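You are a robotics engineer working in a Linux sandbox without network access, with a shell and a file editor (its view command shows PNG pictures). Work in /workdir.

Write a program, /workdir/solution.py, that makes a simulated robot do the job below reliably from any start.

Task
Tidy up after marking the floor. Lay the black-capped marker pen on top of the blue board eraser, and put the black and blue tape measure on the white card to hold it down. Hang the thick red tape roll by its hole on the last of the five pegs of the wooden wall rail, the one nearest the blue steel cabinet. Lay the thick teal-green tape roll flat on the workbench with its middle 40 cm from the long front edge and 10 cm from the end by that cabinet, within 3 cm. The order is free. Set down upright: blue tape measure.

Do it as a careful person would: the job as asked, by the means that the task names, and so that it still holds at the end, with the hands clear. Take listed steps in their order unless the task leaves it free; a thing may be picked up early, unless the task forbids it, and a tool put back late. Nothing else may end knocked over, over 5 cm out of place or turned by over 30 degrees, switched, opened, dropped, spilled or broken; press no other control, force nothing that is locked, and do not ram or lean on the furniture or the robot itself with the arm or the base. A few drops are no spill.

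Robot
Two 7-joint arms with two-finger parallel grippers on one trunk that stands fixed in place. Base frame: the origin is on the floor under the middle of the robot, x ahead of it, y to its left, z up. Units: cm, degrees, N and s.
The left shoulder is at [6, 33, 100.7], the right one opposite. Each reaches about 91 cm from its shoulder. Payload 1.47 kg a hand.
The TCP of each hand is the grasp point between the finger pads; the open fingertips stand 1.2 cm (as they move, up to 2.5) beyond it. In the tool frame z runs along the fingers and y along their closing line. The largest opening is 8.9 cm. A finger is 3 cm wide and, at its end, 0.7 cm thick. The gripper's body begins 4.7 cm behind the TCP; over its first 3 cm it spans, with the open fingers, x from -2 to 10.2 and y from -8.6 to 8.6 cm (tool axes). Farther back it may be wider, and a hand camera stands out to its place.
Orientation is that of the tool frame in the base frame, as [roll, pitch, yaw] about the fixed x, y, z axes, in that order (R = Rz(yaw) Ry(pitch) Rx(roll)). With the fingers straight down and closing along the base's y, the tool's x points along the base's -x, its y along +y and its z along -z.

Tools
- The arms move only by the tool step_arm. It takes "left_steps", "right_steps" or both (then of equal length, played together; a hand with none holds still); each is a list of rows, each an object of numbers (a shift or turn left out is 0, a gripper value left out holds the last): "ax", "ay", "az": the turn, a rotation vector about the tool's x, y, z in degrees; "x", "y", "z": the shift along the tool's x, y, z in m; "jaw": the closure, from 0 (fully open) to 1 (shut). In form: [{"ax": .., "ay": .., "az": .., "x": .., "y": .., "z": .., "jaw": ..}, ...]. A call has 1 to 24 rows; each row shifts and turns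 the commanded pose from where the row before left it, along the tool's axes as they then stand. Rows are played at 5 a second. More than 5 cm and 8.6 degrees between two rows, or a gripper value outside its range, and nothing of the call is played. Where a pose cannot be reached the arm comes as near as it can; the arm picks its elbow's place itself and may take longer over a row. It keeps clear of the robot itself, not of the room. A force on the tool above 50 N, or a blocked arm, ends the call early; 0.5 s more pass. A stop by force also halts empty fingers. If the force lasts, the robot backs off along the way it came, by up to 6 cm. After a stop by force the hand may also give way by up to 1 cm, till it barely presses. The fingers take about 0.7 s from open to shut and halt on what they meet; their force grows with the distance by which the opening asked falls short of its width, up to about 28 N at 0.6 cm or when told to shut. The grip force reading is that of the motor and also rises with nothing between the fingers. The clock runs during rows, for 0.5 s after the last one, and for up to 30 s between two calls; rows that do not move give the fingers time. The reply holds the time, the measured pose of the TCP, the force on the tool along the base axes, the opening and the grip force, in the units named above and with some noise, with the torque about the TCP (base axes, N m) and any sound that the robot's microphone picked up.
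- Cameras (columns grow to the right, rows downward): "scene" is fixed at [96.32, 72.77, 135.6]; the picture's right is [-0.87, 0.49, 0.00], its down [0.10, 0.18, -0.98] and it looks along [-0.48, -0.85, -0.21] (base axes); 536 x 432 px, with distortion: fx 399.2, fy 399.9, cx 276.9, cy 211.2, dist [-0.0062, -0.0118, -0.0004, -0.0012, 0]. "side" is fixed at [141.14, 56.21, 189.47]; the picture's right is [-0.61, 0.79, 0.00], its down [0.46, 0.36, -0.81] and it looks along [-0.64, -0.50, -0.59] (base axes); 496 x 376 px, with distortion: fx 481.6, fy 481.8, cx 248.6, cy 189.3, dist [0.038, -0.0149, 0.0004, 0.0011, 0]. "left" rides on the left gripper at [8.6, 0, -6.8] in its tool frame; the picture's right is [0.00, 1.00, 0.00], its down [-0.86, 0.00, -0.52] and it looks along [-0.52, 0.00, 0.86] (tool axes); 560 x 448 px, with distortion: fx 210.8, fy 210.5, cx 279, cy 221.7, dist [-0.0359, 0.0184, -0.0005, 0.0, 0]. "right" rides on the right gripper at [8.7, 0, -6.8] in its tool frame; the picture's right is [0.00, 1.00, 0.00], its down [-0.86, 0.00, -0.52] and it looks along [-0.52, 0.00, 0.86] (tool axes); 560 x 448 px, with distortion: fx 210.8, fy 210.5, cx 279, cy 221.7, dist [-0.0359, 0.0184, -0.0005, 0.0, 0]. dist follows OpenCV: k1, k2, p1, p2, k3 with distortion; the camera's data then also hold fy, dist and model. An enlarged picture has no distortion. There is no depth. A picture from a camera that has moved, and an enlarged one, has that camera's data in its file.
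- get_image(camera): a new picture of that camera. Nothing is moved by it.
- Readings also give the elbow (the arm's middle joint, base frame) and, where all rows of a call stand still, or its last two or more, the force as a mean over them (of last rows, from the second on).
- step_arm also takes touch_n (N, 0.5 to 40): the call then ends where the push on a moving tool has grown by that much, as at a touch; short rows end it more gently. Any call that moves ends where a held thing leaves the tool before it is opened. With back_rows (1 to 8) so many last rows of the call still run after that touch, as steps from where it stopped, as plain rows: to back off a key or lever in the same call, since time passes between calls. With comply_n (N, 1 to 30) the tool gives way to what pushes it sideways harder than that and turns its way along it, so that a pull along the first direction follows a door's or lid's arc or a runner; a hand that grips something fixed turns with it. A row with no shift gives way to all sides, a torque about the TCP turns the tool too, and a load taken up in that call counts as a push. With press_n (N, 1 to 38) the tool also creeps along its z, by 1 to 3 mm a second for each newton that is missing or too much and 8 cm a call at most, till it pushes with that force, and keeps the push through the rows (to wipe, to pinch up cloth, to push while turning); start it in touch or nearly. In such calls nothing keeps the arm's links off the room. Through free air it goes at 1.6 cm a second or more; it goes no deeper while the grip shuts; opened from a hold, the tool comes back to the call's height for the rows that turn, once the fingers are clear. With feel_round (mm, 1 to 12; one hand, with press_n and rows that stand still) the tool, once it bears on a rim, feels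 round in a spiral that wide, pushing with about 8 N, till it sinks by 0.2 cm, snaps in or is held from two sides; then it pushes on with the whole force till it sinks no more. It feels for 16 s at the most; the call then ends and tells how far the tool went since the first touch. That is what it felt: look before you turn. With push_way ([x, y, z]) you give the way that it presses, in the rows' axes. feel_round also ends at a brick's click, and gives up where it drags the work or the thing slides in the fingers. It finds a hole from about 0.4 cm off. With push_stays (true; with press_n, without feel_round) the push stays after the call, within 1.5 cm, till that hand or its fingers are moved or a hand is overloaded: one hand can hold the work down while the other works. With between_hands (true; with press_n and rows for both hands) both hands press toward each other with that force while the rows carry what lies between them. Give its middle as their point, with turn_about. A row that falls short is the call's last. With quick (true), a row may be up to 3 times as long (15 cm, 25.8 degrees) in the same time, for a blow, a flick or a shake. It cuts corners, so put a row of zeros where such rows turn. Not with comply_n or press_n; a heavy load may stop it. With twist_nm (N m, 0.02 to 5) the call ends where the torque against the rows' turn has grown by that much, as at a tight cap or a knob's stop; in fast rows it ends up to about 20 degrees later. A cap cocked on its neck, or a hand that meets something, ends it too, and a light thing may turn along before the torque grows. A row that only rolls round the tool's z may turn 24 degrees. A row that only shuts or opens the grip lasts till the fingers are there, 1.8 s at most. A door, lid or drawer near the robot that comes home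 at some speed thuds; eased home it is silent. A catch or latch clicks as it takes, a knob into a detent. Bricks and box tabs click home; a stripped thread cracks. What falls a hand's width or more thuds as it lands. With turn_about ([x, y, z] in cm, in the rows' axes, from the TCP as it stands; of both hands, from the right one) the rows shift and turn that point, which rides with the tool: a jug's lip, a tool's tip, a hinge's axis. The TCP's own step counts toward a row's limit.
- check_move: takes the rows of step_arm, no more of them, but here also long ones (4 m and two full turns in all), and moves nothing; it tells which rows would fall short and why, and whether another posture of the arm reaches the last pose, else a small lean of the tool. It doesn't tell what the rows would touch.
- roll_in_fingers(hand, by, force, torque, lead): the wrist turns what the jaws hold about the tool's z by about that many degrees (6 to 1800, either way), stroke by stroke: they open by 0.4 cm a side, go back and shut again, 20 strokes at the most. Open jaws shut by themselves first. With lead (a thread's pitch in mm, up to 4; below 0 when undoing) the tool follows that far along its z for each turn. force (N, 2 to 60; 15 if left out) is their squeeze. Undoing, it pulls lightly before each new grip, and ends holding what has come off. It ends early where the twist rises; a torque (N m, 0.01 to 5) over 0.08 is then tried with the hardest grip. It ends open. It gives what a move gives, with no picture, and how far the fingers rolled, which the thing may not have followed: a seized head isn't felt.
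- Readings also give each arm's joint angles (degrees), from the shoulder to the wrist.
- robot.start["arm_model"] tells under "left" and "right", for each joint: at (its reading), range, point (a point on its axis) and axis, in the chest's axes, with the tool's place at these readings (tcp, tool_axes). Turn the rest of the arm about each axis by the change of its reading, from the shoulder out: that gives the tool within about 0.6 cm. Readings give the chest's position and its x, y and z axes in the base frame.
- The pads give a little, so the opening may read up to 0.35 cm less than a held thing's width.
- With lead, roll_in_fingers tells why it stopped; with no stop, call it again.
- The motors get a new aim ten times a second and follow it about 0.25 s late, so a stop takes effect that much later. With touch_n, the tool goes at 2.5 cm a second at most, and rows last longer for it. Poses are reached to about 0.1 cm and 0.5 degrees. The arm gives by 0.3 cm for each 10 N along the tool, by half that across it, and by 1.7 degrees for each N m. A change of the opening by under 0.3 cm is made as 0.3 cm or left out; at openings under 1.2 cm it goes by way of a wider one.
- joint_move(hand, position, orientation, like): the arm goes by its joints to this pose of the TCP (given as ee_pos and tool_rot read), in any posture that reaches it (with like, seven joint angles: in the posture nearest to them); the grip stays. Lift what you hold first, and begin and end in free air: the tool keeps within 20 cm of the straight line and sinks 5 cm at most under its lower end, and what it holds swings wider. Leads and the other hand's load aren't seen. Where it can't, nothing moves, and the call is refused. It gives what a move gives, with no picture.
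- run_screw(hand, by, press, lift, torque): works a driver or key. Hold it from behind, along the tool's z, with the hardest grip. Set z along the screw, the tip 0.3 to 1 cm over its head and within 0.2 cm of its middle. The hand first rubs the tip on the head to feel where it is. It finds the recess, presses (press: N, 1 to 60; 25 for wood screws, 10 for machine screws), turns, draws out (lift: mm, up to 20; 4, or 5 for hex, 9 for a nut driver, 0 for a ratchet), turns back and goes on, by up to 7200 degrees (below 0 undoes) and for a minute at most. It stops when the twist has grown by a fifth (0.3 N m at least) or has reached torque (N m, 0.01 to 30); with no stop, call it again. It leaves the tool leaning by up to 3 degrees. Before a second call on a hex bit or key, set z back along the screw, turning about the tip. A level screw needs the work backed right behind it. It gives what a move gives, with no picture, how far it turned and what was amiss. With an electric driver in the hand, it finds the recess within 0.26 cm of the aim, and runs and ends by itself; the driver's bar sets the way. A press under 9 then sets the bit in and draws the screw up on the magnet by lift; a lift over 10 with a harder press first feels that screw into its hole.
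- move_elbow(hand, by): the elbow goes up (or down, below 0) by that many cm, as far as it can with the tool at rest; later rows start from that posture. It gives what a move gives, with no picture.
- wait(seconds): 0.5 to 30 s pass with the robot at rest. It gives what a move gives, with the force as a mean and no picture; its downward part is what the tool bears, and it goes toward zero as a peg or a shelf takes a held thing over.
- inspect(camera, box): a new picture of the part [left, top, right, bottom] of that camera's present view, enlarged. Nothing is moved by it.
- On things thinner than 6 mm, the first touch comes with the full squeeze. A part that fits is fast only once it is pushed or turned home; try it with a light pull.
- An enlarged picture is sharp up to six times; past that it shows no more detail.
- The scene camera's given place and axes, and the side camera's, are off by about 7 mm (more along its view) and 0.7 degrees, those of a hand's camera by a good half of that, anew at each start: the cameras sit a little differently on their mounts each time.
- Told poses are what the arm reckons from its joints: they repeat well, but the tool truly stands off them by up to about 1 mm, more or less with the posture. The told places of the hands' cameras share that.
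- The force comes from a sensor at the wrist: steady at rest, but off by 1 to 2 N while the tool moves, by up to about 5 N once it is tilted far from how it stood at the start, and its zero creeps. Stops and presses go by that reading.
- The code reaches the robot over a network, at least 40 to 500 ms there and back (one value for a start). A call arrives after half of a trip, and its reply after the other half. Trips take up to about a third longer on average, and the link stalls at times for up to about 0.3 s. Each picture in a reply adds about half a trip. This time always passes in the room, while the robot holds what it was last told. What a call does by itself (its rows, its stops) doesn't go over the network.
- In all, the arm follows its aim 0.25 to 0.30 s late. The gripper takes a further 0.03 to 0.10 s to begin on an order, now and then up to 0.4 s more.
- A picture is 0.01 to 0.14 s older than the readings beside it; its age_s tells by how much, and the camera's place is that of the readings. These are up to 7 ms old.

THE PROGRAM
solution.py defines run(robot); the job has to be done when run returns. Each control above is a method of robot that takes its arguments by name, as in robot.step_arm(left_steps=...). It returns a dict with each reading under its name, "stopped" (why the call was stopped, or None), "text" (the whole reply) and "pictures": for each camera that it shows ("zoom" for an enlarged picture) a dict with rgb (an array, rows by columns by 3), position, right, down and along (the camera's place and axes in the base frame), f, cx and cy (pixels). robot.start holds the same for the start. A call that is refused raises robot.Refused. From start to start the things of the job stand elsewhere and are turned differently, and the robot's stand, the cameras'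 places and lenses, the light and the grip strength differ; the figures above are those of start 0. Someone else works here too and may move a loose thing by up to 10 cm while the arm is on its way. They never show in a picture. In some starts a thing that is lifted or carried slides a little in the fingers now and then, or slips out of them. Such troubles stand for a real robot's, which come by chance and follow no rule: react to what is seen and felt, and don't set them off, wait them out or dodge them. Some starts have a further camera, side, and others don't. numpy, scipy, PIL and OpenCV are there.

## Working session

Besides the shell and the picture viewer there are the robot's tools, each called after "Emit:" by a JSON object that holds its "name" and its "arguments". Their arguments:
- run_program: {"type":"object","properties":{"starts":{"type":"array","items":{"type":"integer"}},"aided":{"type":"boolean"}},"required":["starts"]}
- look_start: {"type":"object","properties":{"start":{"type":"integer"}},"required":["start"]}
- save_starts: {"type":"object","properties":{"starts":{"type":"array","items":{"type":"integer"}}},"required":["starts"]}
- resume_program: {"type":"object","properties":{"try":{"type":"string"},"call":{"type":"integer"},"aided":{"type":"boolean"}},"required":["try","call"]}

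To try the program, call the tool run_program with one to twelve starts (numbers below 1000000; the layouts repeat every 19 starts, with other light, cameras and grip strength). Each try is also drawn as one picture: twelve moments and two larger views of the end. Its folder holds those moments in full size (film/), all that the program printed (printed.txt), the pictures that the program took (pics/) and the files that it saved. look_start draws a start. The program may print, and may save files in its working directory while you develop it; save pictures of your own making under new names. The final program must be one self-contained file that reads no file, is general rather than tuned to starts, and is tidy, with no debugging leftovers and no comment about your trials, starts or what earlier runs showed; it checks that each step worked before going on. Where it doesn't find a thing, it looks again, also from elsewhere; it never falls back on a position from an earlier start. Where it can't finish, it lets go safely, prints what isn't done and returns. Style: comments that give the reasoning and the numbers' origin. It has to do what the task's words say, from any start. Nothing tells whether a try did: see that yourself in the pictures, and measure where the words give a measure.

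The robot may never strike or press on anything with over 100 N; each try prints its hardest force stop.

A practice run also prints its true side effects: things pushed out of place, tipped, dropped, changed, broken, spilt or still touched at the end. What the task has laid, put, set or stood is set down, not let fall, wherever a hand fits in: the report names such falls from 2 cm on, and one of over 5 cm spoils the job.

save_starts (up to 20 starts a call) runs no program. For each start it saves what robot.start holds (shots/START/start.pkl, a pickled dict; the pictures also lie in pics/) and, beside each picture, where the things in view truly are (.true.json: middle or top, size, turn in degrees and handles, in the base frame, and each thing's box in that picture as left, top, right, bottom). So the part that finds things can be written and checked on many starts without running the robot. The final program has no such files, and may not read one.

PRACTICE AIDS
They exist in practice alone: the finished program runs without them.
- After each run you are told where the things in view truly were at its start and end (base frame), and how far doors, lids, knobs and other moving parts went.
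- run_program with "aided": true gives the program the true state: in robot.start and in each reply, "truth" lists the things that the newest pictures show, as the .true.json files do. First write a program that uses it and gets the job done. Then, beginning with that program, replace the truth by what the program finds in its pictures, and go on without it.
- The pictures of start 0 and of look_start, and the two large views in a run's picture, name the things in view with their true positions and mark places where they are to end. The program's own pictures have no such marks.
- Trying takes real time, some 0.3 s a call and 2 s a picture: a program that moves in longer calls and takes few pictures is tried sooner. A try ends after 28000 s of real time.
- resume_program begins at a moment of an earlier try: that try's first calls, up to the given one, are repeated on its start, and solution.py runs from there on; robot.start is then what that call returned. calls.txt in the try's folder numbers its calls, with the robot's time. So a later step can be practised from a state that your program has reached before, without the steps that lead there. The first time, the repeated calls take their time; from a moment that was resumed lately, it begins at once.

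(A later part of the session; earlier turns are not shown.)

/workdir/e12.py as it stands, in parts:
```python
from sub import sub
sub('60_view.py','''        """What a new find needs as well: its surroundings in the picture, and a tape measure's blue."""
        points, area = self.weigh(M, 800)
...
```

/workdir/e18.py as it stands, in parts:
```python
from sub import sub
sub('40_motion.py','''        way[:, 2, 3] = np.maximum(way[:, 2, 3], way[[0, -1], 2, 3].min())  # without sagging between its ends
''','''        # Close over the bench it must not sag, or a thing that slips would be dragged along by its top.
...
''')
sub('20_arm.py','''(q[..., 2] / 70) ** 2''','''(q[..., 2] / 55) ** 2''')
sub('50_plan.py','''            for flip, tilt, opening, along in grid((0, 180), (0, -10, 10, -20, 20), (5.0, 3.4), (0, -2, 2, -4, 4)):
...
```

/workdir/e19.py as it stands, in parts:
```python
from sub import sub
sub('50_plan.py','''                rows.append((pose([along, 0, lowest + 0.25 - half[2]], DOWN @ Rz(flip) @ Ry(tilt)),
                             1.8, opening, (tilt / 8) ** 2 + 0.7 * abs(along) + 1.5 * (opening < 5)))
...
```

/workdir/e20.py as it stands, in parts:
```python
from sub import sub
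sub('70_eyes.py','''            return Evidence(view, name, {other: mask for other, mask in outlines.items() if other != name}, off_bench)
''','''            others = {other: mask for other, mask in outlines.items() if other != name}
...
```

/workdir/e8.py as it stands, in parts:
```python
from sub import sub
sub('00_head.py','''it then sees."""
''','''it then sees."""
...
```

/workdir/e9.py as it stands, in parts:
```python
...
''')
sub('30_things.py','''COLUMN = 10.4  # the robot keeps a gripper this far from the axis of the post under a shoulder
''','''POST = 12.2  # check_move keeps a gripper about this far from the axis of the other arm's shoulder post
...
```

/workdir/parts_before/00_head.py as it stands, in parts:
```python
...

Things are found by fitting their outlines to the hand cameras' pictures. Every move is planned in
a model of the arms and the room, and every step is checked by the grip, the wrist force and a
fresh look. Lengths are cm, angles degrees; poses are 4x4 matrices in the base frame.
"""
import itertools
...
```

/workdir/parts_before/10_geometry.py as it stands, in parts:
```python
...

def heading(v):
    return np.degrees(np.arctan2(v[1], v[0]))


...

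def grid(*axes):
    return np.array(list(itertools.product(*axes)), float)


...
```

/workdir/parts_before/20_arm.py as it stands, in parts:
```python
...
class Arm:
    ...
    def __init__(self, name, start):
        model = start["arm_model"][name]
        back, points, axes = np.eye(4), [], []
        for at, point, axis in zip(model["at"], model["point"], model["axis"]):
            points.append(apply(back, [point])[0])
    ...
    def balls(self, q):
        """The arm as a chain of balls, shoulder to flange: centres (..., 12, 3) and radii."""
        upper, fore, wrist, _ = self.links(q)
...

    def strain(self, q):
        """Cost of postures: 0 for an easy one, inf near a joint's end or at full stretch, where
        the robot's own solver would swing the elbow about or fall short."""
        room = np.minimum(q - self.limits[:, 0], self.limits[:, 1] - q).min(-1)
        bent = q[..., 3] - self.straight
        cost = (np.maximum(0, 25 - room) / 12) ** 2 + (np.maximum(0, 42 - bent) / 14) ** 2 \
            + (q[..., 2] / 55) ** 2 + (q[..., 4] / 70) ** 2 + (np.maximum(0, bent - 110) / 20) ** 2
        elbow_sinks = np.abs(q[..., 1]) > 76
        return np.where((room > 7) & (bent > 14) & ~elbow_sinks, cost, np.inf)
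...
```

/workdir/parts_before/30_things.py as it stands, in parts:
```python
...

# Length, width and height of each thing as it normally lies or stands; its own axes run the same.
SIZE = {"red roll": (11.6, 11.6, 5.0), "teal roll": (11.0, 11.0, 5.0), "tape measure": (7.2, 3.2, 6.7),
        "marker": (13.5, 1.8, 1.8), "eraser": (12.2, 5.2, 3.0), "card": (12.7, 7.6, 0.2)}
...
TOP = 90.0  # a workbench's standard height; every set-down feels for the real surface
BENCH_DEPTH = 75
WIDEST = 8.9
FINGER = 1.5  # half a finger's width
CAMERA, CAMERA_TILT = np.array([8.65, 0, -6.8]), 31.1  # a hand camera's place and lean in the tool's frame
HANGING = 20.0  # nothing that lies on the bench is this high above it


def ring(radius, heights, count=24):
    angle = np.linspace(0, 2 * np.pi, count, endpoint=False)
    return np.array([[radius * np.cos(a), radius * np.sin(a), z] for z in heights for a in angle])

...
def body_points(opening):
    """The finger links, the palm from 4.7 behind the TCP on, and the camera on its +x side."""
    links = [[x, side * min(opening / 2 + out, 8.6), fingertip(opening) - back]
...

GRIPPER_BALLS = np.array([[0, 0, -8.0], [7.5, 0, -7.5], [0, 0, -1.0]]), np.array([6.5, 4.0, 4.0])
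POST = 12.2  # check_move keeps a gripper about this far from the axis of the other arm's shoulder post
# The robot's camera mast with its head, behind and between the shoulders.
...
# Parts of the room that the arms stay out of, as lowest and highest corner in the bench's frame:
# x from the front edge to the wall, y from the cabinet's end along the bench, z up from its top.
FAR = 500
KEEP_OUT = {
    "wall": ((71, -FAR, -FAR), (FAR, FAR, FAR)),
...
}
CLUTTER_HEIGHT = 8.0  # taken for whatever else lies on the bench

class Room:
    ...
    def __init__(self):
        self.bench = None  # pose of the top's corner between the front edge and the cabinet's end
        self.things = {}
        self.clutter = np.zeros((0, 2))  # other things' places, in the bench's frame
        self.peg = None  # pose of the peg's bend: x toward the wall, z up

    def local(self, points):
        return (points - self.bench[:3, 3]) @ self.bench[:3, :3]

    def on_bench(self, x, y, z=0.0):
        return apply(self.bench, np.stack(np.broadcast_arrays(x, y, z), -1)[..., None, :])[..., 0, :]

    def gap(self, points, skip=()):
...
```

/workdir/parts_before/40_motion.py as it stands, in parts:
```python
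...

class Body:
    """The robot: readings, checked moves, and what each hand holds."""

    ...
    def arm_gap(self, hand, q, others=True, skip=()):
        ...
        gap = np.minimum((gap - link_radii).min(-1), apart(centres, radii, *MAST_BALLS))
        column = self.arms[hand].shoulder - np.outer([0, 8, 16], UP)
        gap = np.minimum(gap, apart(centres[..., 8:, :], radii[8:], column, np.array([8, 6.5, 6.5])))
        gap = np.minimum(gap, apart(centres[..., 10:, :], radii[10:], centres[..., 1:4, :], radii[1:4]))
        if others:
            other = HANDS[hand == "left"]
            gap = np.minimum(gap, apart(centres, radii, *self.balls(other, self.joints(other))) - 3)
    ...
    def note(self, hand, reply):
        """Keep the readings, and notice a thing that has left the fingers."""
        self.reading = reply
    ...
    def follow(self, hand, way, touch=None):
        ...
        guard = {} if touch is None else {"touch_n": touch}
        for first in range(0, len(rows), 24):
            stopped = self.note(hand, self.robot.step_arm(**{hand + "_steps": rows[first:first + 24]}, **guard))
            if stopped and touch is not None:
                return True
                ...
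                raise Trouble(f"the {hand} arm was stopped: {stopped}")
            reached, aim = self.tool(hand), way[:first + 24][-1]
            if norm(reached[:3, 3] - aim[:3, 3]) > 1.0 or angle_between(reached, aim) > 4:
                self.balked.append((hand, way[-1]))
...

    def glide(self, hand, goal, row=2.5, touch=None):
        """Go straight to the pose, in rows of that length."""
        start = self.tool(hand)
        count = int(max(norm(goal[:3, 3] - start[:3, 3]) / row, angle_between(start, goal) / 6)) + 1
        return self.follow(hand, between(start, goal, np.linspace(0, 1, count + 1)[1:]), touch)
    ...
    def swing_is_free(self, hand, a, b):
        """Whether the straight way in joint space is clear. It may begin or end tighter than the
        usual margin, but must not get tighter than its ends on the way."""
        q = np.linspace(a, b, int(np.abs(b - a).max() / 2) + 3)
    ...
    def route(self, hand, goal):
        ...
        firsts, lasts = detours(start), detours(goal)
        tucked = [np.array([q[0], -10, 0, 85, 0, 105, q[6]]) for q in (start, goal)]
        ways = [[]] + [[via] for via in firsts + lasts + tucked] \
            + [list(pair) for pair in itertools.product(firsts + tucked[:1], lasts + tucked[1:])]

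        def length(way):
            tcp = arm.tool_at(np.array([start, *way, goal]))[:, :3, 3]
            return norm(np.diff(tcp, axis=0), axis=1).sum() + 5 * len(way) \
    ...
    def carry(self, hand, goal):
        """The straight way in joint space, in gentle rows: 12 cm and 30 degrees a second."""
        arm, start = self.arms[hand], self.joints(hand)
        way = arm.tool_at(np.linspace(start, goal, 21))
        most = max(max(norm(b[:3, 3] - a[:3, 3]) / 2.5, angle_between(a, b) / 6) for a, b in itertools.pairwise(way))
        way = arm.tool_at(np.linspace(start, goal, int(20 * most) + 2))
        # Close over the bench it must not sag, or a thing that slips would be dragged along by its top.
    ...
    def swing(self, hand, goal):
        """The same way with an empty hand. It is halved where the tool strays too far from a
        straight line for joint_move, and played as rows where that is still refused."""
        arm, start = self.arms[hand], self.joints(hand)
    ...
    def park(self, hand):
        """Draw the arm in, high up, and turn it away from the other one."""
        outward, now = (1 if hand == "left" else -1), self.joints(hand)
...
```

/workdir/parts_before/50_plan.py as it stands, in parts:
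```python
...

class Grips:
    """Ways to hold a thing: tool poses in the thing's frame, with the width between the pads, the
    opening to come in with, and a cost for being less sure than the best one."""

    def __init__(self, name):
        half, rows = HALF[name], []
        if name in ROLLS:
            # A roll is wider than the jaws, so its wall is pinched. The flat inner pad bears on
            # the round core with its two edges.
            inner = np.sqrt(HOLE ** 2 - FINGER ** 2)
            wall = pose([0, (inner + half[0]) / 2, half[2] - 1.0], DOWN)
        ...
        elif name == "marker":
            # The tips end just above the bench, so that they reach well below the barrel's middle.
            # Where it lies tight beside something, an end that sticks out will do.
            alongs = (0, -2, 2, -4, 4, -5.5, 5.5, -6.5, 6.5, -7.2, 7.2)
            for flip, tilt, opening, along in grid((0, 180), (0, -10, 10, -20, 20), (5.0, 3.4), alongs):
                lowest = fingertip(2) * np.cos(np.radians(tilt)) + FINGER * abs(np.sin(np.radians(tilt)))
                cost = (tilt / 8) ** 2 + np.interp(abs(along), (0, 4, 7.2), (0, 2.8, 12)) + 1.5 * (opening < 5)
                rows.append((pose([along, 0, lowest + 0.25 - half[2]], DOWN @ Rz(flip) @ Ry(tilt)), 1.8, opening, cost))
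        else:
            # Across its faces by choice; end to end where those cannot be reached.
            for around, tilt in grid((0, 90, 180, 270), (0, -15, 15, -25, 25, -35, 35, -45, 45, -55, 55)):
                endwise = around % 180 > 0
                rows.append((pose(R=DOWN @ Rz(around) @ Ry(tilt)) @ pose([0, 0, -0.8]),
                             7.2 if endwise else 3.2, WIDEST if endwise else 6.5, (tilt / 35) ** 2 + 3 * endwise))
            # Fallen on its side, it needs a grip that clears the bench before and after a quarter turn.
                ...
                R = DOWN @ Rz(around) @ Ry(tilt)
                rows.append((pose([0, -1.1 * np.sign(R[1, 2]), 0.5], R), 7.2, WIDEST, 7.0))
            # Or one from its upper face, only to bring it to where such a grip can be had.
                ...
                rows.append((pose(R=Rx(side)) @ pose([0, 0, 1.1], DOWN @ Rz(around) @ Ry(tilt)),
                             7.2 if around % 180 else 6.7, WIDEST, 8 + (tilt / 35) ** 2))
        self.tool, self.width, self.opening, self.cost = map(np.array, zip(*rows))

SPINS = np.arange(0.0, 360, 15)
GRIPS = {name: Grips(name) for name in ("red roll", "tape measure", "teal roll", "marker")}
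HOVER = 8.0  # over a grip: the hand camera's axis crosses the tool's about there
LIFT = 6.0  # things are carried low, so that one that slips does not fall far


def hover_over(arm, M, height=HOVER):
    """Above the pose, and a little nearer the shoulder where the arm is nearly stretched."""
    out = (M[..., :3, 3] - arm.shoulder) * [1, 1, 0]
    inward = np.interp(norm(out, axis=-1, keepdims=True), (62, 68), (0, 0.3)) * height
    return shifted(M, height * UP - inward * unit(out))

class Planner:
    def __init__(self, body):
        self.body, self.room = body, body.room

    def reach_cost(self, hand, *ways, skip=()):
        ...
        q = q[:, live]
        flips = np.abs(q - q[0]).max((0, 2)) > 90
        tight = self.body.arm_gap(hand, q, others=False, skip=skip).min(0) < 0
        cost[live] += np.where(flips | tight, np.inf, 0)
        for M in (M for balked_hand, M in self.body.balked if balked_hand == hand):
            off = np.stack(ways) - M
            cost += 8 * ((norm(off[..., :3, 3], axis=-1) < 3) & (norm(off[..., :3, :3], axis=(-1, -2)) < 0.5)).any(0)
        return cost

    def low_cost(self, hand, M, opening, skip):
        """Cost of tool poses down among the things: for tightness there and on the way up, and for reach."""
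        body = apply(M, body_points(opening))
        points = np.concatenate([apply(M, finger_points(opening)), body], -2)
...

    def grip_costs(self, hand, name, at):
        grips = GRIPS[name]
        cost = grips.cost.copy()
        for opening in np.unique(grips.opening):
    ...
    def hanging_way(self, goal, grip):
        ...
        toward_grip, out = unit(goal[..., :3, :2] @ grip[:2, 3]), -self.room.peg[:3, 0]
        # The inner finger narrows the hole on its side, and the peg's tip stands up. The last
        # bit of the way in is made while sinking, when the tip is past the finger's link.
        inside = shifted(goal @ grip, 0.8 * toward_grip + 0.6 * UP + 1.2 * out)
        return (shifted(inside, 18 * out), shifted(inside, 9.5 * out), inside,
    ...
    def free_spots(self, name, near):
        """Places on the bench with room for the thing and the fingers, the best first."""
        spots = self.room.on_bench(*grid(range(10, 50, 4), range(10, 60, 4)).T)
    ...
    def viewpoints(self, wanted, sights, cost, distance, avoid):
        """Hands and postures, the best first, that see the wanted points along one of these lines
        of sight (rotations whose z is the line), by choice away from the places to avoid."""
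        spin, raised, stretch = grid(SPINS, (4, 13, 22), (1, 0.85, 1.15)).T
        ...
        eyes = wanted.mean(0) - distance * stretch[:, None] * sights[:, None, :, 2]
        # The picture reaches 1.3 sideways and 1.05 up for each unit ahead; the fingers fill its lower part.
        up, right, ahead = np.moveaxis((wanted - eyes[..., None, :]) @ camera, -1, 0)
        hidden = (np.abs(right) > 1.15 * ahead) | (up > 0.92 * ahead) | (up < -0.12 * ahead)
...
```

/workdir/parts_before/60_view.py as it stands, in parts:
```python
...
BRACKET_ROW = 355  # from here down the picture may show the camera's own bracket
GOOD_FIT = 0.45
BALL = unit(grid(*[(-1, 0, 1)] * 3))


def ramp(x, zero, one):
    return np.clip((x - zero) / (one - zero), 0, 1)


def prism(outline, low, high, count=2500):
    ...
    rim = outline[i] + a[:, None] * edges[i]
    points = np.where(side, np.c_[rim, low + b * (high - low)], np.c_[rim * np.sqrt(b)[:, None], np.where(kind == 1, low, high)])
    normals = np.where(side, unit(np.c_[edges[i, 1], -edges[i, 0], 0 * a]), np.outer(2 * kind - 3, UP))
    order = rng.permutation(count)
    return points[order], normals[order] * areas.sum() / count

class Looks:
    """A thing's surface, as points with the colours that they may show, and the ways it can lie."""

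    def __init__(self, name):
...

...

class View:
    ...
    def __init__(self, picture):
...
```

```bash
cd /workdir && cat > e21.py <<'EOF'
from sub import sub
# ---- head, geometry
sub('00_head.py','''Things are found by fitting their outlines to the hand cameras' pictures. Every move is planned in
a model of the arms and the room, and every step is checked by the grip, the wrist force and a
fresh look. Lengths are cm, angles degrees; poses are 4x4 matrices in the base frame.
''','''The bench's corner, the peg and the things are found in the hand cameras' pictures, the things by
fitting models of their shape and colours. Every move is planned in a model of the arms and the
room, and every step is checked by the grip, the wrist force and a fresh look. The work goes in
rounds that start from what was last seen, so a thing that slips or is moved is simply done again.

Lengths are cm, angles degrees, forces N; poses are 4x4 matrices in the base frame. Costs only rank
choices: about 1 is a slight drawback, and inf rules a choice out.
''')
sub('10_geometry.py','''def grid(*axes):
''','''def grid(*axes):
    """Every combination of the values, one to a row."""
''')
sub('10_geometry.py','''def heading(v):
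''','''def heading(v):
    """The angle of a vector's first two parts."""
''')
# ---- arm
sub('20_arm.py','''        back, points, axes = np.eye(4), [], []
''','''        back, points, axes = np.eye(4), [], []  # each joint is turned back to zero, from the shoulder out
''')
sub('20_arm.py','''        """The arm as a chain of balls, shoulder to flange: centres (..., 12, 3) and radii."""''',
'''        """The arm as a chain of balls: centres (..., 12, 3) and radii, the links' half widths rounded up.
        Ball 0 is the shoulder, 1 to 4 the upper arm, 5 to 7 the forearm, 8 to 11 the wrist and flange."""''')
sub('20_arm.py','''        """Cost of postures: 0 for an easy one, inf near a joint's end or at full stretch, where
        the robot's own solver would swing the elbow about or fall short."""
''','''        """Cost of postures: 0 for an easy one, inf near a joint's end or at full stretch, where
        the robot's own solver would swing the elbow about or fall short.

        The 7 degrees kept from a joint's end and the 14 from full stretch cover the model's 0.6 cm
        of error and the last corrections. Under step_arm the robot keeps the elbow up and the twist
        of upper arm and forearm small, so postures like that are the ones it will really take."""
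''')
sub('20_arm.py','''    def strain(self, q):''','''    def strain(self, q):''')
# ---- things
sub('30_things.py','''# Length, width and height of each thing as it normally lies or stands; its own axes run the same.
''','''# Measured length, width and height of each thing as it normally lies or stands; its own axes run the same.
''')
sub('30_things.py','''BENCH_DEPTH = 75
WIDEST = 8.9
FINGER = 1.5  # half a finger's width
CAMERA, CAMERA_TILT = np.array([8.65, 0, -6.8]), 31.1  # a hand camera's place and lean in the tool's frame
HANGING = 20.0  # nothing that lies on the bench is this high above it
''','''BENCH_DEPTH = 75  # measured, from the front edge to the wall
HANGING = 20.0  # nothing that lies on the bench is this high above it, and the rail is higher

# From the robot's data: the largest opening, half a finger's width, and a hand camera's place and
# lean in the tool's frame.
WIDEST, FINGER = 8.9, 1.5
CAMERA, CAMERA_TILT = np.array([8.65, 0, -6.8]), 31.1
''')
sub('30_things.py','''def ring(radius, heights, count=24):
''','''def ring(radius, heights, count=24):
    """Points on circles about z."""
''')
sub('30_things.py','''    """The finger links, the palm from 4.7 behind the TCP on, and the camera on its +x side."""''',
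'''    """The finger links, the palm and the camera on its +x side. By the robot's data they begin 4.7
    behind the TCP and span x from -2 to 10.2 and y to 8.6; farther back the housing is wider."""''')
sub('30_things.py','''GRIPPER_BALLS = np.array([[0, 0, -8.0], [7.5, 0, -7.5], [0, 0, -1.0]]), np.array([6.5, 4.0, 4.0])
''','''# Coarser shapes, as centres and radii, for keeping the robot clear of itself: palm, camera and fingers.
GRIPPER_BALLS = np.array([[0, 0, -8.0], [7.5, 0, -7.5], [0, 0, -1.0]]), np.array([6.5, 4.0, 4.0])
''')
sub('30_things.py','''# x from the front edge to the wall, y from the cabinet's end along the bench, z up from its top.
''','''# x from the front edge to the wall, y from the cabinet's end along the bench, z up from its top.
# They are the fittings' measures, rounded outward by a few cm, and serve only as no-go zones.
''')
sub('30_things.py','''CLUTTER_HEIGHT = 8.0  # taken for whatever else lies on the bench''','''CLUTTER_HEIGHT = 8.0  # taken for whatever else lies on the bench: about a scrubbing brush's''')
sub('30_things.py','''        self.things = {}
''','''        self.things = {}  # name -> pose, of those that have been seen and are not in a hand
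''')
sub('30_things.py','''    def local(self, points):
''','''    def local(self, points):
        """From the base frame to the bench's."""
''')
sub('30_things.py','''    def on_bench(self, x, y, z=0.0):
''','''    def on_bench(self, x, y, z=0.0):
        """From the bench's frame to the base frame."""
''')
# ---- motion
sub('40_motion.py','''class Body:
''','''MOST_ROWS = 24  # in one call of step_arm
ROW_CM, ROW_DEGREES = 2.5, 6.0  # of the 5 cm and 8.6 degrees allowed; 12 cm a second is easy on a grip


class Body:
''')
sub('40_motion.py','''        column = self.arms[hand].shoulder - np.outer([0, 8, 16], UP)
''','''        column = self.arms[hand].shoulder - np.outer([0, 8, 16], UP)  # the post that this arm stands on
''')
sub('40_motion.py','''        if others:
''','''        if others:  # with 3 cm to spare, or the robot's own guard would bend the way
''')
sub('40_motion.py','''        """Keep the readings, and notice a thing that has left the fingers."""''',
'''        """Keep the readings, and notice a thing that has left the fingers: they then shut by far
        more than the 0.35 cm that the pads give."""''')
sub('40_motion.py','''        for first in range(0, len(rows), 24):
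            stopped = self.note(hand, self.robot.step_arm(**{hand + "_steps": rows[first:first + 24]}, **guard))
''','''        for first in range(0, len(rows), MOST_ROWS):
            part = slice(first, first + MOST_ROWS)
            stopped = self.note(hand, self.robot.step_arm(**{hand + "_steps": rows[part]}, **guard))
''')
sub('40_motion.py','''            reached, aim = self.tool(hand), way[:first + 24][-1]
''','''            reached, aim = self.tool(hand), way[part][-1]  # a pose in reach is met to 0.1 cm and 0.5 degrees
''')
sub('40_motion.py','''    def glide(self, hand, goal, row=2.5, touch=None):''','''    def glide(self, hand, goal, row=ROW_CM, touch=None):''')
sub('40_motion.py','''angle_between(start, goal) / 6)) + 1''','''angle_between(start, goal) / ROW_DEGREES)) + 1''')
sub('40_motion.py','''        """Whether the straight way in joint space is clear. It may begin or end tighter than the
        usual margin, but must not get tighter than its ends on the way."""''',
'''        """Whether the straight way in joint space, tried every 2 degrees, is clear: by 1 cm for the
        generously modelled links, by 2 for the hand. It may begin or end tighter than that, but must
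        not get tighter than its ends on the way."""''')
sub('40_motion.py','''        tucked = [np.array([q[0], -10, 0, 85, 0, 105, q[6]]) for q in (start, goal)]
''','''        tucked = [np.array([q[0], -10, 0, 85, 0, 105, q[6]]) for q in (start, goal)]  # upright, fingers down
''')
sub('40_motion.py','''        def length(way):
''','''        def length(way):  # in cm; a halt counts as 5, and 10 degrees of a joint as 1
''')
sub('40_motion.py','''        """The straight way in joint space, in gentle rows: 12 cm and 30 degrees a second."""''','''        """The straight way in joint space, in gentle rows."""''')
sub('40_motion.py','''        most = max(max(norm(b[:3, 3] - a[:3, 3]) / 2.5, angle_between(a, b) / 6) for a, b in itertools.pairwise(way))
''','''        most = max(max(norm(b[:3, 3] - a[:3, 3]) / ROW_CM, angle_between(a, b) / ROW_DEGREES)
                   for a, b in itertools.pairwise(way))
''')
sub('40_motion.py','''        """The same way with an empty hand. It is halved where the tool strays too far from a
        straight line for joint_move, and played as rows where that is still refused."""''',
'''        """The same way with an empty hand. It is halved where it comes near joint_move's limits, 20 cm
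        off the straight line and 5 below its ends, and played as rows where it is still refused."""''')
sub('40_motion.py','''        """Draw the arm in, high up, and turn it away from the other one."""''',
'''        """Draw the arm in, high up, and turn it as far from the other one as the room lets it."""''')
EOF
python e21.py && cat > e22.py <<'EOF'
from sub import sub
f='50_plan.py'
sub(f,'''class Grips:
    """Ways to hold a thing: tool poses in the thing's frame, with the width between the pads, the
    opening to come in with, and a cost for being less sure than the best one."""
''','''SPINS = np.arange(0.0, 360, 15)
HOVER = 8.0  # over a grip: the hand camera's axis crosses the tool's about there
LIFT = 6.0  # enough to pass over the card and the eraser, and a thing that slips does not fall far


class Grips:
    """Ways to hold a thing: tool poses in the thing's frame, with the width between the pads, the
    opening to come in with, and a cost for being less sure than the best one. Tilted grips reach
    farther. The usual opening leaves 1.5 cm on each side, three times the error of a close look."""
''')
sub(f,'''SPINS = np.arange(0.0, 360, 15)
GRIPS = {name: Grips(name) for name in ("red roll", "tape measure", "teal roll", "marker")}
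HOVER = 8.0  # over a grip: the hand camera's axis crosses the tool's about there
LIFT = 6.0  # things are carried low, so that one that slips does not fall far
''','''GRIPS = {name: Grips(name) for name in ("red roll", "tape measure", "teal roll", "marker")}
''')
sub(f,'''            # the round core with its two edges.
''','''            # the round core with its two edges. With the TCP 1 cm below the rim, 3.5 cm of pad grip.
''')
sub(f,'''            # The tips end just above the bench, so that they reach well below the barrel's middle.
            # Where it lies tight beside something, an end that sticks out will do.
''','''            # The tips end 0.25 cm above the bench, so that they reach well below the barrel's middle.
            # Where it lies tight beside something, 1 cm of an end that sticks out will do.
''')
sub(f,'''                cost = (tilt / 8) ** 2 + np.interp(abs(along), (0, 4, 7.2), (0, 2.8, 12)) + 1.5 * (opening < 5)
                rows.append((pose([along, 0, lowest + 0.25 - half[2]], DOWN @ Rz(flip) @ Ry(tilt)), 1.8, opening, cost))
''','''                cost = (tilt / 8) ** 2 + np.interp(abs(along), (0, 4, 7.2), (0, 2.8, 12)) + 1.5 * (opening < 5)
                rows.append((pose([along, 0, lowest + 0.25 - half[2]], DOWN @ Rz(flip) @ Ry(tilt)),
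                             width, opening, cost))
''')
sub(f,'''        half, rows = HALF[name], []
''','''        half, (length, width, height), rows = HALF[name], SIZE[name], []
''')
sub(f,'''            # Across its faces by choice; end to end where those cannot be reached.
''','''            # The tape measure: across its faces by choice; end to end where those cannot be reached.
            # The TCP is just above its middle, so that the pads reach its square lower half.
''')
sub(f,'''                             7.2 if endwise else 3.2, WIDEST if endwise else 6.5, (tilt / 35) ** 2 + 3 * endwise))''',
'''                             length if endwise else width, WIDEST if endwise else 6.5, (tilt / 35) ** 2 + 3 * endwise))''')
sub(f,'''0.5], R), 7.2, WIDEST, 7.0))''','''0.5], R), length, WIDEST, 7.0))''')
sub(f,'''                             7.2 if around % 180 else 6.7, WIDEST''','''                             length if around % 180 else height, WIDEST''')
sub(f,'''    """Above the pose, and a little nearer the shoulder where the arm is nearly stretched."""''',
'''    """Above the pose, and a little nearer the shoulder where the arm is nearly stretched: with the
    fingers down it reaches about 68 cm out."""''')
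sub(f,'''class Planner:
''','''class Planner:
    """Weighs choices against the room as it is known; it moves nothing."""

''')
sub(f,'''        flips = np.abs(q - q[0]).max((0, 2)) > 90
''','''        flips = np.abs(q - q[0]).max((0, 2)) > 90  # a quarter turn of a joint: that is another posture
''')
sub(f,'''            off = np.stack(ways) - M
            cost += 8 * ((norm(off[..., :3, 3], axis=-1) < 3) & (norm(off[..., :3, :3], axis=(-1, -2)) < 0.5)).any(0)
''','''            off = np.stack(ways) - M  # alike within 3 cm and about 20 degrees
            cost += 8 * ((norm(off[..., :3, 3], axis=-1) < 3) & (norm(off[..., :3, :3], axis=(-1, -2)) < 0.5)).any(0)
''')
sub(f,'''        """Cost of tool poses down among the things: for tightness there and on the way up, and for reach."""''',
'''        """Cost of tool poses down among the things: for tightness there and on the way up, and for reach.
        A gap of 0.3 cm, the usual error of a close look, is the least; over 2.2 it costs nothing."""''')
sub(f,'''    def grip_costs(self, hand, name, at):
''','''    def grip_costs(self, hand, name, at):
        """Cost of each of the thing's grips, where it lies at that pose."""
''')
sub(f,'''        # The inner finger narrows the hole on its side, and the peg's tip stands up. The last
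        # bit of the way in is made while sinking, when the tip is past the finger's link.
''','''        # The inner finger narrows the hole on its side by 1.6, and the peg's tip stands up by 1.3;
        # the roll is shifted by half of each. The last bit of the way in is made while sinking, when
        # the tip is past the finger's link. It rests with the top of its hole on the 0.8 cm rod.
''')
sub(f,'''        """Places on the bench with room for the thing and the fingers, the best first."""''',
'''        """Places on the bench with room for the thing and the fingers, off the teal roll's spot. The
        best come first: roomy, near, and about 50 cm from both shoulders, where every grip can be had."""''')
sub(f,'''        of sight (rotations whose z is the line), by choice away from the places to avoid."""''',
'''        of sight (rotations whose z is the line), by choice 12 cm or more from the places to avoid."""''')
sub(f,'''        # The picture reaches 1.3 sideways and 1.05 up for each unit ahead; the fingers fill its lower part.
''','''        # By its size and focal length the picture reaches 1.3 sideways and 1.05 up for each unit ahead.
        # The fingers fill its lower part, so the line of sight is raised above its middle.
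''')

f='60_view.py'
sub(f,'''GOOD_FIT = 0.45
BALL = unit(grid(*[(-1, 0, 1)] * 3))
''','''GOOD_FIT = 0.45  # a fit is 1 if all of an outline has the right colours, and 0 if only half of it has
BALL = unit(grid(*[(-1, 0, 1)] * 3))  # points on a unit ball
''')
sub(f,'''def ramp(x, zero, one):
''','''def ramp(x, zero, one):
    """A soft threshold."""
''')
sub(f,'''    points = np.where(side, np.c_[rim, low + b * (high - low)], np.c_[rim * np.sqrt(b)[:, None], np.where(kind == 1, low, high)])
''','''    points = np.where(side, np.c_[rim, low + b * (high - low)],
                      np.c_[rim * np.sqrt(b)[:, None], np.where(kind == 1, low, high)])
''')
sub(f,'''    order = rng.permutation(count)
''','''    order = rng.permutation(count)  # so that the first few are a fair sample too
''')
sub(f,'''    """A thing's surface, as points with the colours that they may show, and the ways it can lie."""''',
'''    """A thing's surface, as points with the colours that they may show, and the ways it can lie.
    The bounds of the coloured parts are measured from the thing's middle."""''')
sub(f,'''LOOKS = {name''','''# The most distinct come first; once found, they cannot be mistaken for the later ones.
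LOOKS = {name''')
sub(f,'''        self.blind = np.zeros(picture["rgb"].shape[:2], bool)
        self.seen = set()

        # Hues are told by channel ratios and brightness by the wood's, so exposure drops out.
''','''        self.blind = np.zeros(picture["rgb"].shape[:2], bool)  # where the robot itself is in the way
        self.seen = set()  # the things that it bears out

        # Hues are told by channel ratios and brightness by the wood's, so exposure drops out. Each
        # ramp spans the gap between a colour and its nearest rival, the wood or a grey, and is wide
        # enough for a camera's colour cast. The 8 keeps the grain in black from giving a hue.
''')
sub(f,'''        """Whether a place is seen well enough to fit a thing there: close by, or not at a grazing angle."""''',
'''        """Whether a place is seen well enough to fit a thing there: close by, or not at a grazing angle.
        Beyond 85 cm the marker is under 5 pixels wide."""''')
sub(f,'''        return (distance < 22) | (distance < 85) & ((sight[..., 2] > 0.6 * distance) | (points[..., 2] > TOP + HANGING))
''','''        steep, hanging = sight[..., 2] > 0.6 * distance, points[..., 2] > TOP + HANGING
        return (distance < 22) | (distance < 85) & (steep | hanging)
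''')
sub(f,'''    def rays(self):
''','''    def rays(self):
        """Each pixel's line of sight."""
''')
sub(f,'''        """The share of the outline that the picture shows, and the fit there: 1 at best, less where
        the colours are wrong or go on beyond the outline, as within something larger."""''',
'''        """The share of the outline that the picture shows, and the fit there: 1 at best, less where
        the colours are wrong or go on in a 1.2 cm band round the outline, as within something larger."""''')
sub(f,'''        beyond = (wider_area * self.view.read(self.own, wider)).sum(-1) - (area * self.view.read(self.own, points)).sum(-1)
''','''        beyond = ((wider_area * self.view.read(self.own, wider)).sum(-1)
                  - (area * self.view.read(self.own, points)).sum(-1))
''')
sub(f,'''        it from any other dark thing or a deep shadow."""''','''        it from any other dark thing or a deep shadow, in under half the share that the model has of it."""''')
sub(f,'''        A slight pull toward the start holds it there in ways that the picture leaves open."""''',
'''        A slight pull toward the start holds it there in ways that the picture leaves open. The
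        steps are halved down to a pixel's size at close range."""''')

f='70_eyes.py'
sub(f,'''PEG = np.array([[-1.3, 0, 1.3], [-0.4, 0, 0.4]] + [[x, 0, 0] for x in range(0, 10, 2)])  # its end, then its rod
PEG_SPACING = 23
''','''# A peg's measured shape, from its bend: first its upturned end, then its rod toward the rail.
PEG = np.array([[-1.3, 0, 1.3], [-0.4, 0, 0.4]] + [[x, 0, 0] for x in range(0, 10, 2)])
PEG_SPACING = 23  # from one peg of the rail to the next
''')
sub(f,'''Its told place is off by up to a centimetre, which shows in
    where the open pads appear: they are dark, whatever is behind them from picture to picture."""''',
'''Its told place is off by about 4 mm each way, which shows in
    where the open pads appear: they are dark, whatever is behind them from picture to picture."""''')
sub(f,'''            here, on = (view.project(apply(tool, p * [1, side, 1] - shifts[:, None])) for p in (points, points + along / 50))
            out = 1.5 * unit(on - here)[..., ::-1] * [-side, side]
            outside, inside = (ndimage.map_coordinates(self.brightness, (here + step).T[::-1], order=1) for step in (out, -out))
''','''            here, on = (view.project(apply(tool, p * [1, side, 1] - shifts[:, None]))
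                        for p in (points, points + along / 50))
            out = 1.5 * unit(on - here)[..., ::-1] * [-side, side]  # pixels, square to the outline
            outside, inside = (ndimage.map_coordinates(self.brightness, (here + step).T[::-1], order=1)
                               for step in (out, -out))
''')
sub(f,'''        for step in (0.2, 0.04):
''','''        for step in (0.2, 0.04):  # coarsely over three times the told error, then finely
''')
sub(f,'''        self.rims, self.cabinet = np.zeros((0, 5)), np.zeros((0, 3))
''','''        self.rims = np.zeros((0, 5))  # points where the wood ends: x, y, the way inward, and a weight
        self.cabinet = np.zeros((0, 3))  # points at the top's height: x, y, and how blue they are
''')
sub(f,'''        self.bare, self.covered = np.zeros((2, *CELLS.shape[1:]), bool)
''','''        self.bare, self.covered = np.zeros((2, *CELLS.shape[1:]), bool)  # how each cell has been seen
''')
sub(f,'''            roots = np.vstack([pad[pad[:, 2] < pad[:, 2].min() + 0.1], links[links[:, 1] * side > 0], [2, 2 * side, -4.7]])
''','''            roots = np.vstack([pad[pad[:, 2] < pad[:, 2].min() + 0.1], links[links[:, 1] * side > 0],
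                               [2, 2 * side, -4.7]])
''')
sub(f,'''    def look(self, hand):
        view = self.picture(hand)
        if view.eye[2] > TOP + 23 and view.axes[2, 2] < -0.6:
''','''    def look(self, hand):
        """Take a picture and learn what it has to tell."""
        view = self.picture(hand)
        if view.eye[2] > TOP + 23 and view.axes[2, 2] < -0.6:  # higher than a hover, and looking down
''')
sub(f,'''        cell = 0.4
''','''        cell = 0.4  # about two pixels from the usual height
''')
sub(f,'''        def longest_rim(way):
''','''        def longest_rim(way):  # the most rim points that face this way within a band of 1.5 cm
''')
sub(f,'''            if min(len(front), len(end)) > 40 and len(front) * len(end) > most:
''','''            if min(len(front), len(end)) > 40 and len(front) * len(end) > most:  # 16 cm of each at least
''')
sub(f,'''    def find_things(self, view, hand):
''','''    def find_things(self, view, hand):
        """Fit each thing in turn, with the others' outlines taken into account."""
''')
sub(f,'''        off_bench = (hits[..., 0] < 0.5) | (hits[..., 0] > BENCH_DEPTH - 1) | (hits[..., 1] < 0.5) | (hits[..., 1] > 200)
''','''        off_bench = ((hits[..., :2] < 0.5) | (hits[..., :2] > [BENCH_DEPTH - 1, 200])).any(-1)
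''')
sub(f,'''        """Confirm or correct the thing's pose, search for it if it is not there, or forget it."""''',
'''        """Confirm or correct the thing's pose, search for it if it is not there, or forget it.
        A third of its outline in view is enough to confirm a pose; a new one needs half."""''')
sub(f,'''            if old_fit < -0.1:
''','''            if old_fit < -0.1:  # more of that place speaks against it than for it
''')
sub(f,'''        if old is None or doubt < 1.3 * self.doubt.get(name, FAR) or fit[best] > old_fit + 0.35:
''','''        # A much poorer view does not overrule a good one, unless it shows that the thing has moved.
        if old is None or doubt < 1.3 * self.doubt.get(name, FAR) or fit[best] > old_fit + 0.35:
''')
sub(f,'''        def slide(M, steps):
''','''        def slide(M, steps):  # over the bench; 8 degrees move a thing's ends by about 1 cm
''')
sub(f,'''        spots = spots[evidence.view.faces(spots) & (reach < 88)]
''','''        spots = spots[evidence.view.faces(spots) & (reach < 88)]  # of the arms' 91 cm
''')
sub(f,'''            middles = middles[evidence.view.read(evidence.own, middles[:, None] + probes @ rest.T).max(-1, initial=0) > 0.3]
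            guesses.append(pose(middles[:, None], Rz(looks.spins[:1 if flat_roll else None]) @ rest).reshape(-1, 4, 4))
''','''            hint = evidence.view.read(evidence.own, middles[:, None] + probes @ rest.T).max(-1, initial=0)
            turned = Rz(looks.spins[:1 if flat_roll else None]) @ rest
            guesses.append(pose(middles[hint > 0.3][:, None], turned).reshape(-1, 4, 4))
''')
sub(f,'''        if name == "red roll" and room.peg is not None:
''','''        if name == "red roll" and room.peg is not None:  # or it hangs, anywhere along the peg
''')
sub(f,'''        for count, keep in ((60, 1500), (300, 200)):
            if len(guesses):
                shown, fit = np.concatenate([evidence.judge(part, count) for part in np.array_split(guesses, len(guesses) // 3000 + 1)], 1)
''','''        for count, keep in ((60, 1500), (300, 200)):  # sifted with few surface points, then with more
            if len(guesses):
                parts = np.array_split(guesses, len(guesses) // 3000 + 1)
                shown, fit = np.concatenate([evidence.judge(part, count) for part in parts], 1)
''')
sub(f,'''            if len(chosen) < 6 and all(norm(M[:3, 3] - other[:3, 3]) > 2.5 or angle_between(M, other) > 40 for other in chosen):
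                chosen.append(M)
''','''            if len(chosen) < 6 and all(norm(M[:3, 3] - other[:3, 3]) > 2.5 or angle_between(M, other) > 40
                                       for other in chosen):  # nearer ones would refine to the same pose
                chosen.append(M)
''')
sub(f,'''        bends = np.mgrid[BENCH_DEPTH - 20:''','''        # Every place where the bend could be: a hand's length or so off the wall, over the bench's end.
        bends = np.mgrid[BENCH_DEPTH - 20:''')
sub(f,'''        last = bends[:, 1] < bends[:, 1].min() + 3
''','''        last = bends[:, 1] < bends[:, 1].min() + 3  # those of the peg nearest the cabinet
''')
sub(f,'''        if any(view.read(~view.blind, face).all() and np.diff(view.read(view.warmth, face))[0] < -0.12 for view in views):
''','''        if any(view.read(~view.blind, face).all() and np.diff(view.read(view.warmth, face))[0] < -0.12
               for view in views):
''')
EOF
python e22.py; sh mk.sh final; awk 'length>120{print FILENAME": "FNR": "$0}' parts/[0-9]*.py | cut -c1-190
```

```text
parts/80_job.py: 49:         wanted = middle + np.array([[8, -PEG_SPACING, 0], [0, 0, 6], [0, 0, -9], [-8, PEG_SPACING / 2, 0]]) @ room.bench[:3, :3].T
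parts/80_job.py: 73:         places += [room.on_bench(x, y) for x, y in ((12, 14), (34, 14), (16, 38), (40, 40), (24, 20), (58, 18), (28, 66))]
parts/80_job.py: 127:             if turn_to[i] < 50 and np.isfinite(cost[i] + self.plan.put_costs(hand, name, grips.tool[i], grips.width[i], *goals).min()):
parts/80_job.py: 237:         self.lower_and_let_go(hand, shifted(body.tool(hand), (TOP + half_height(name, at) - at[2, 3]) * UP), CLUTTER_HEIGHT)
parts/80_job.py: 338:             self.attempt(self.body.glide, hand, shifted(self.body.tool(hand), (TOP + 2 - self.body.tool(hand)[2, 3]) * UP), 0.5, 4)
```

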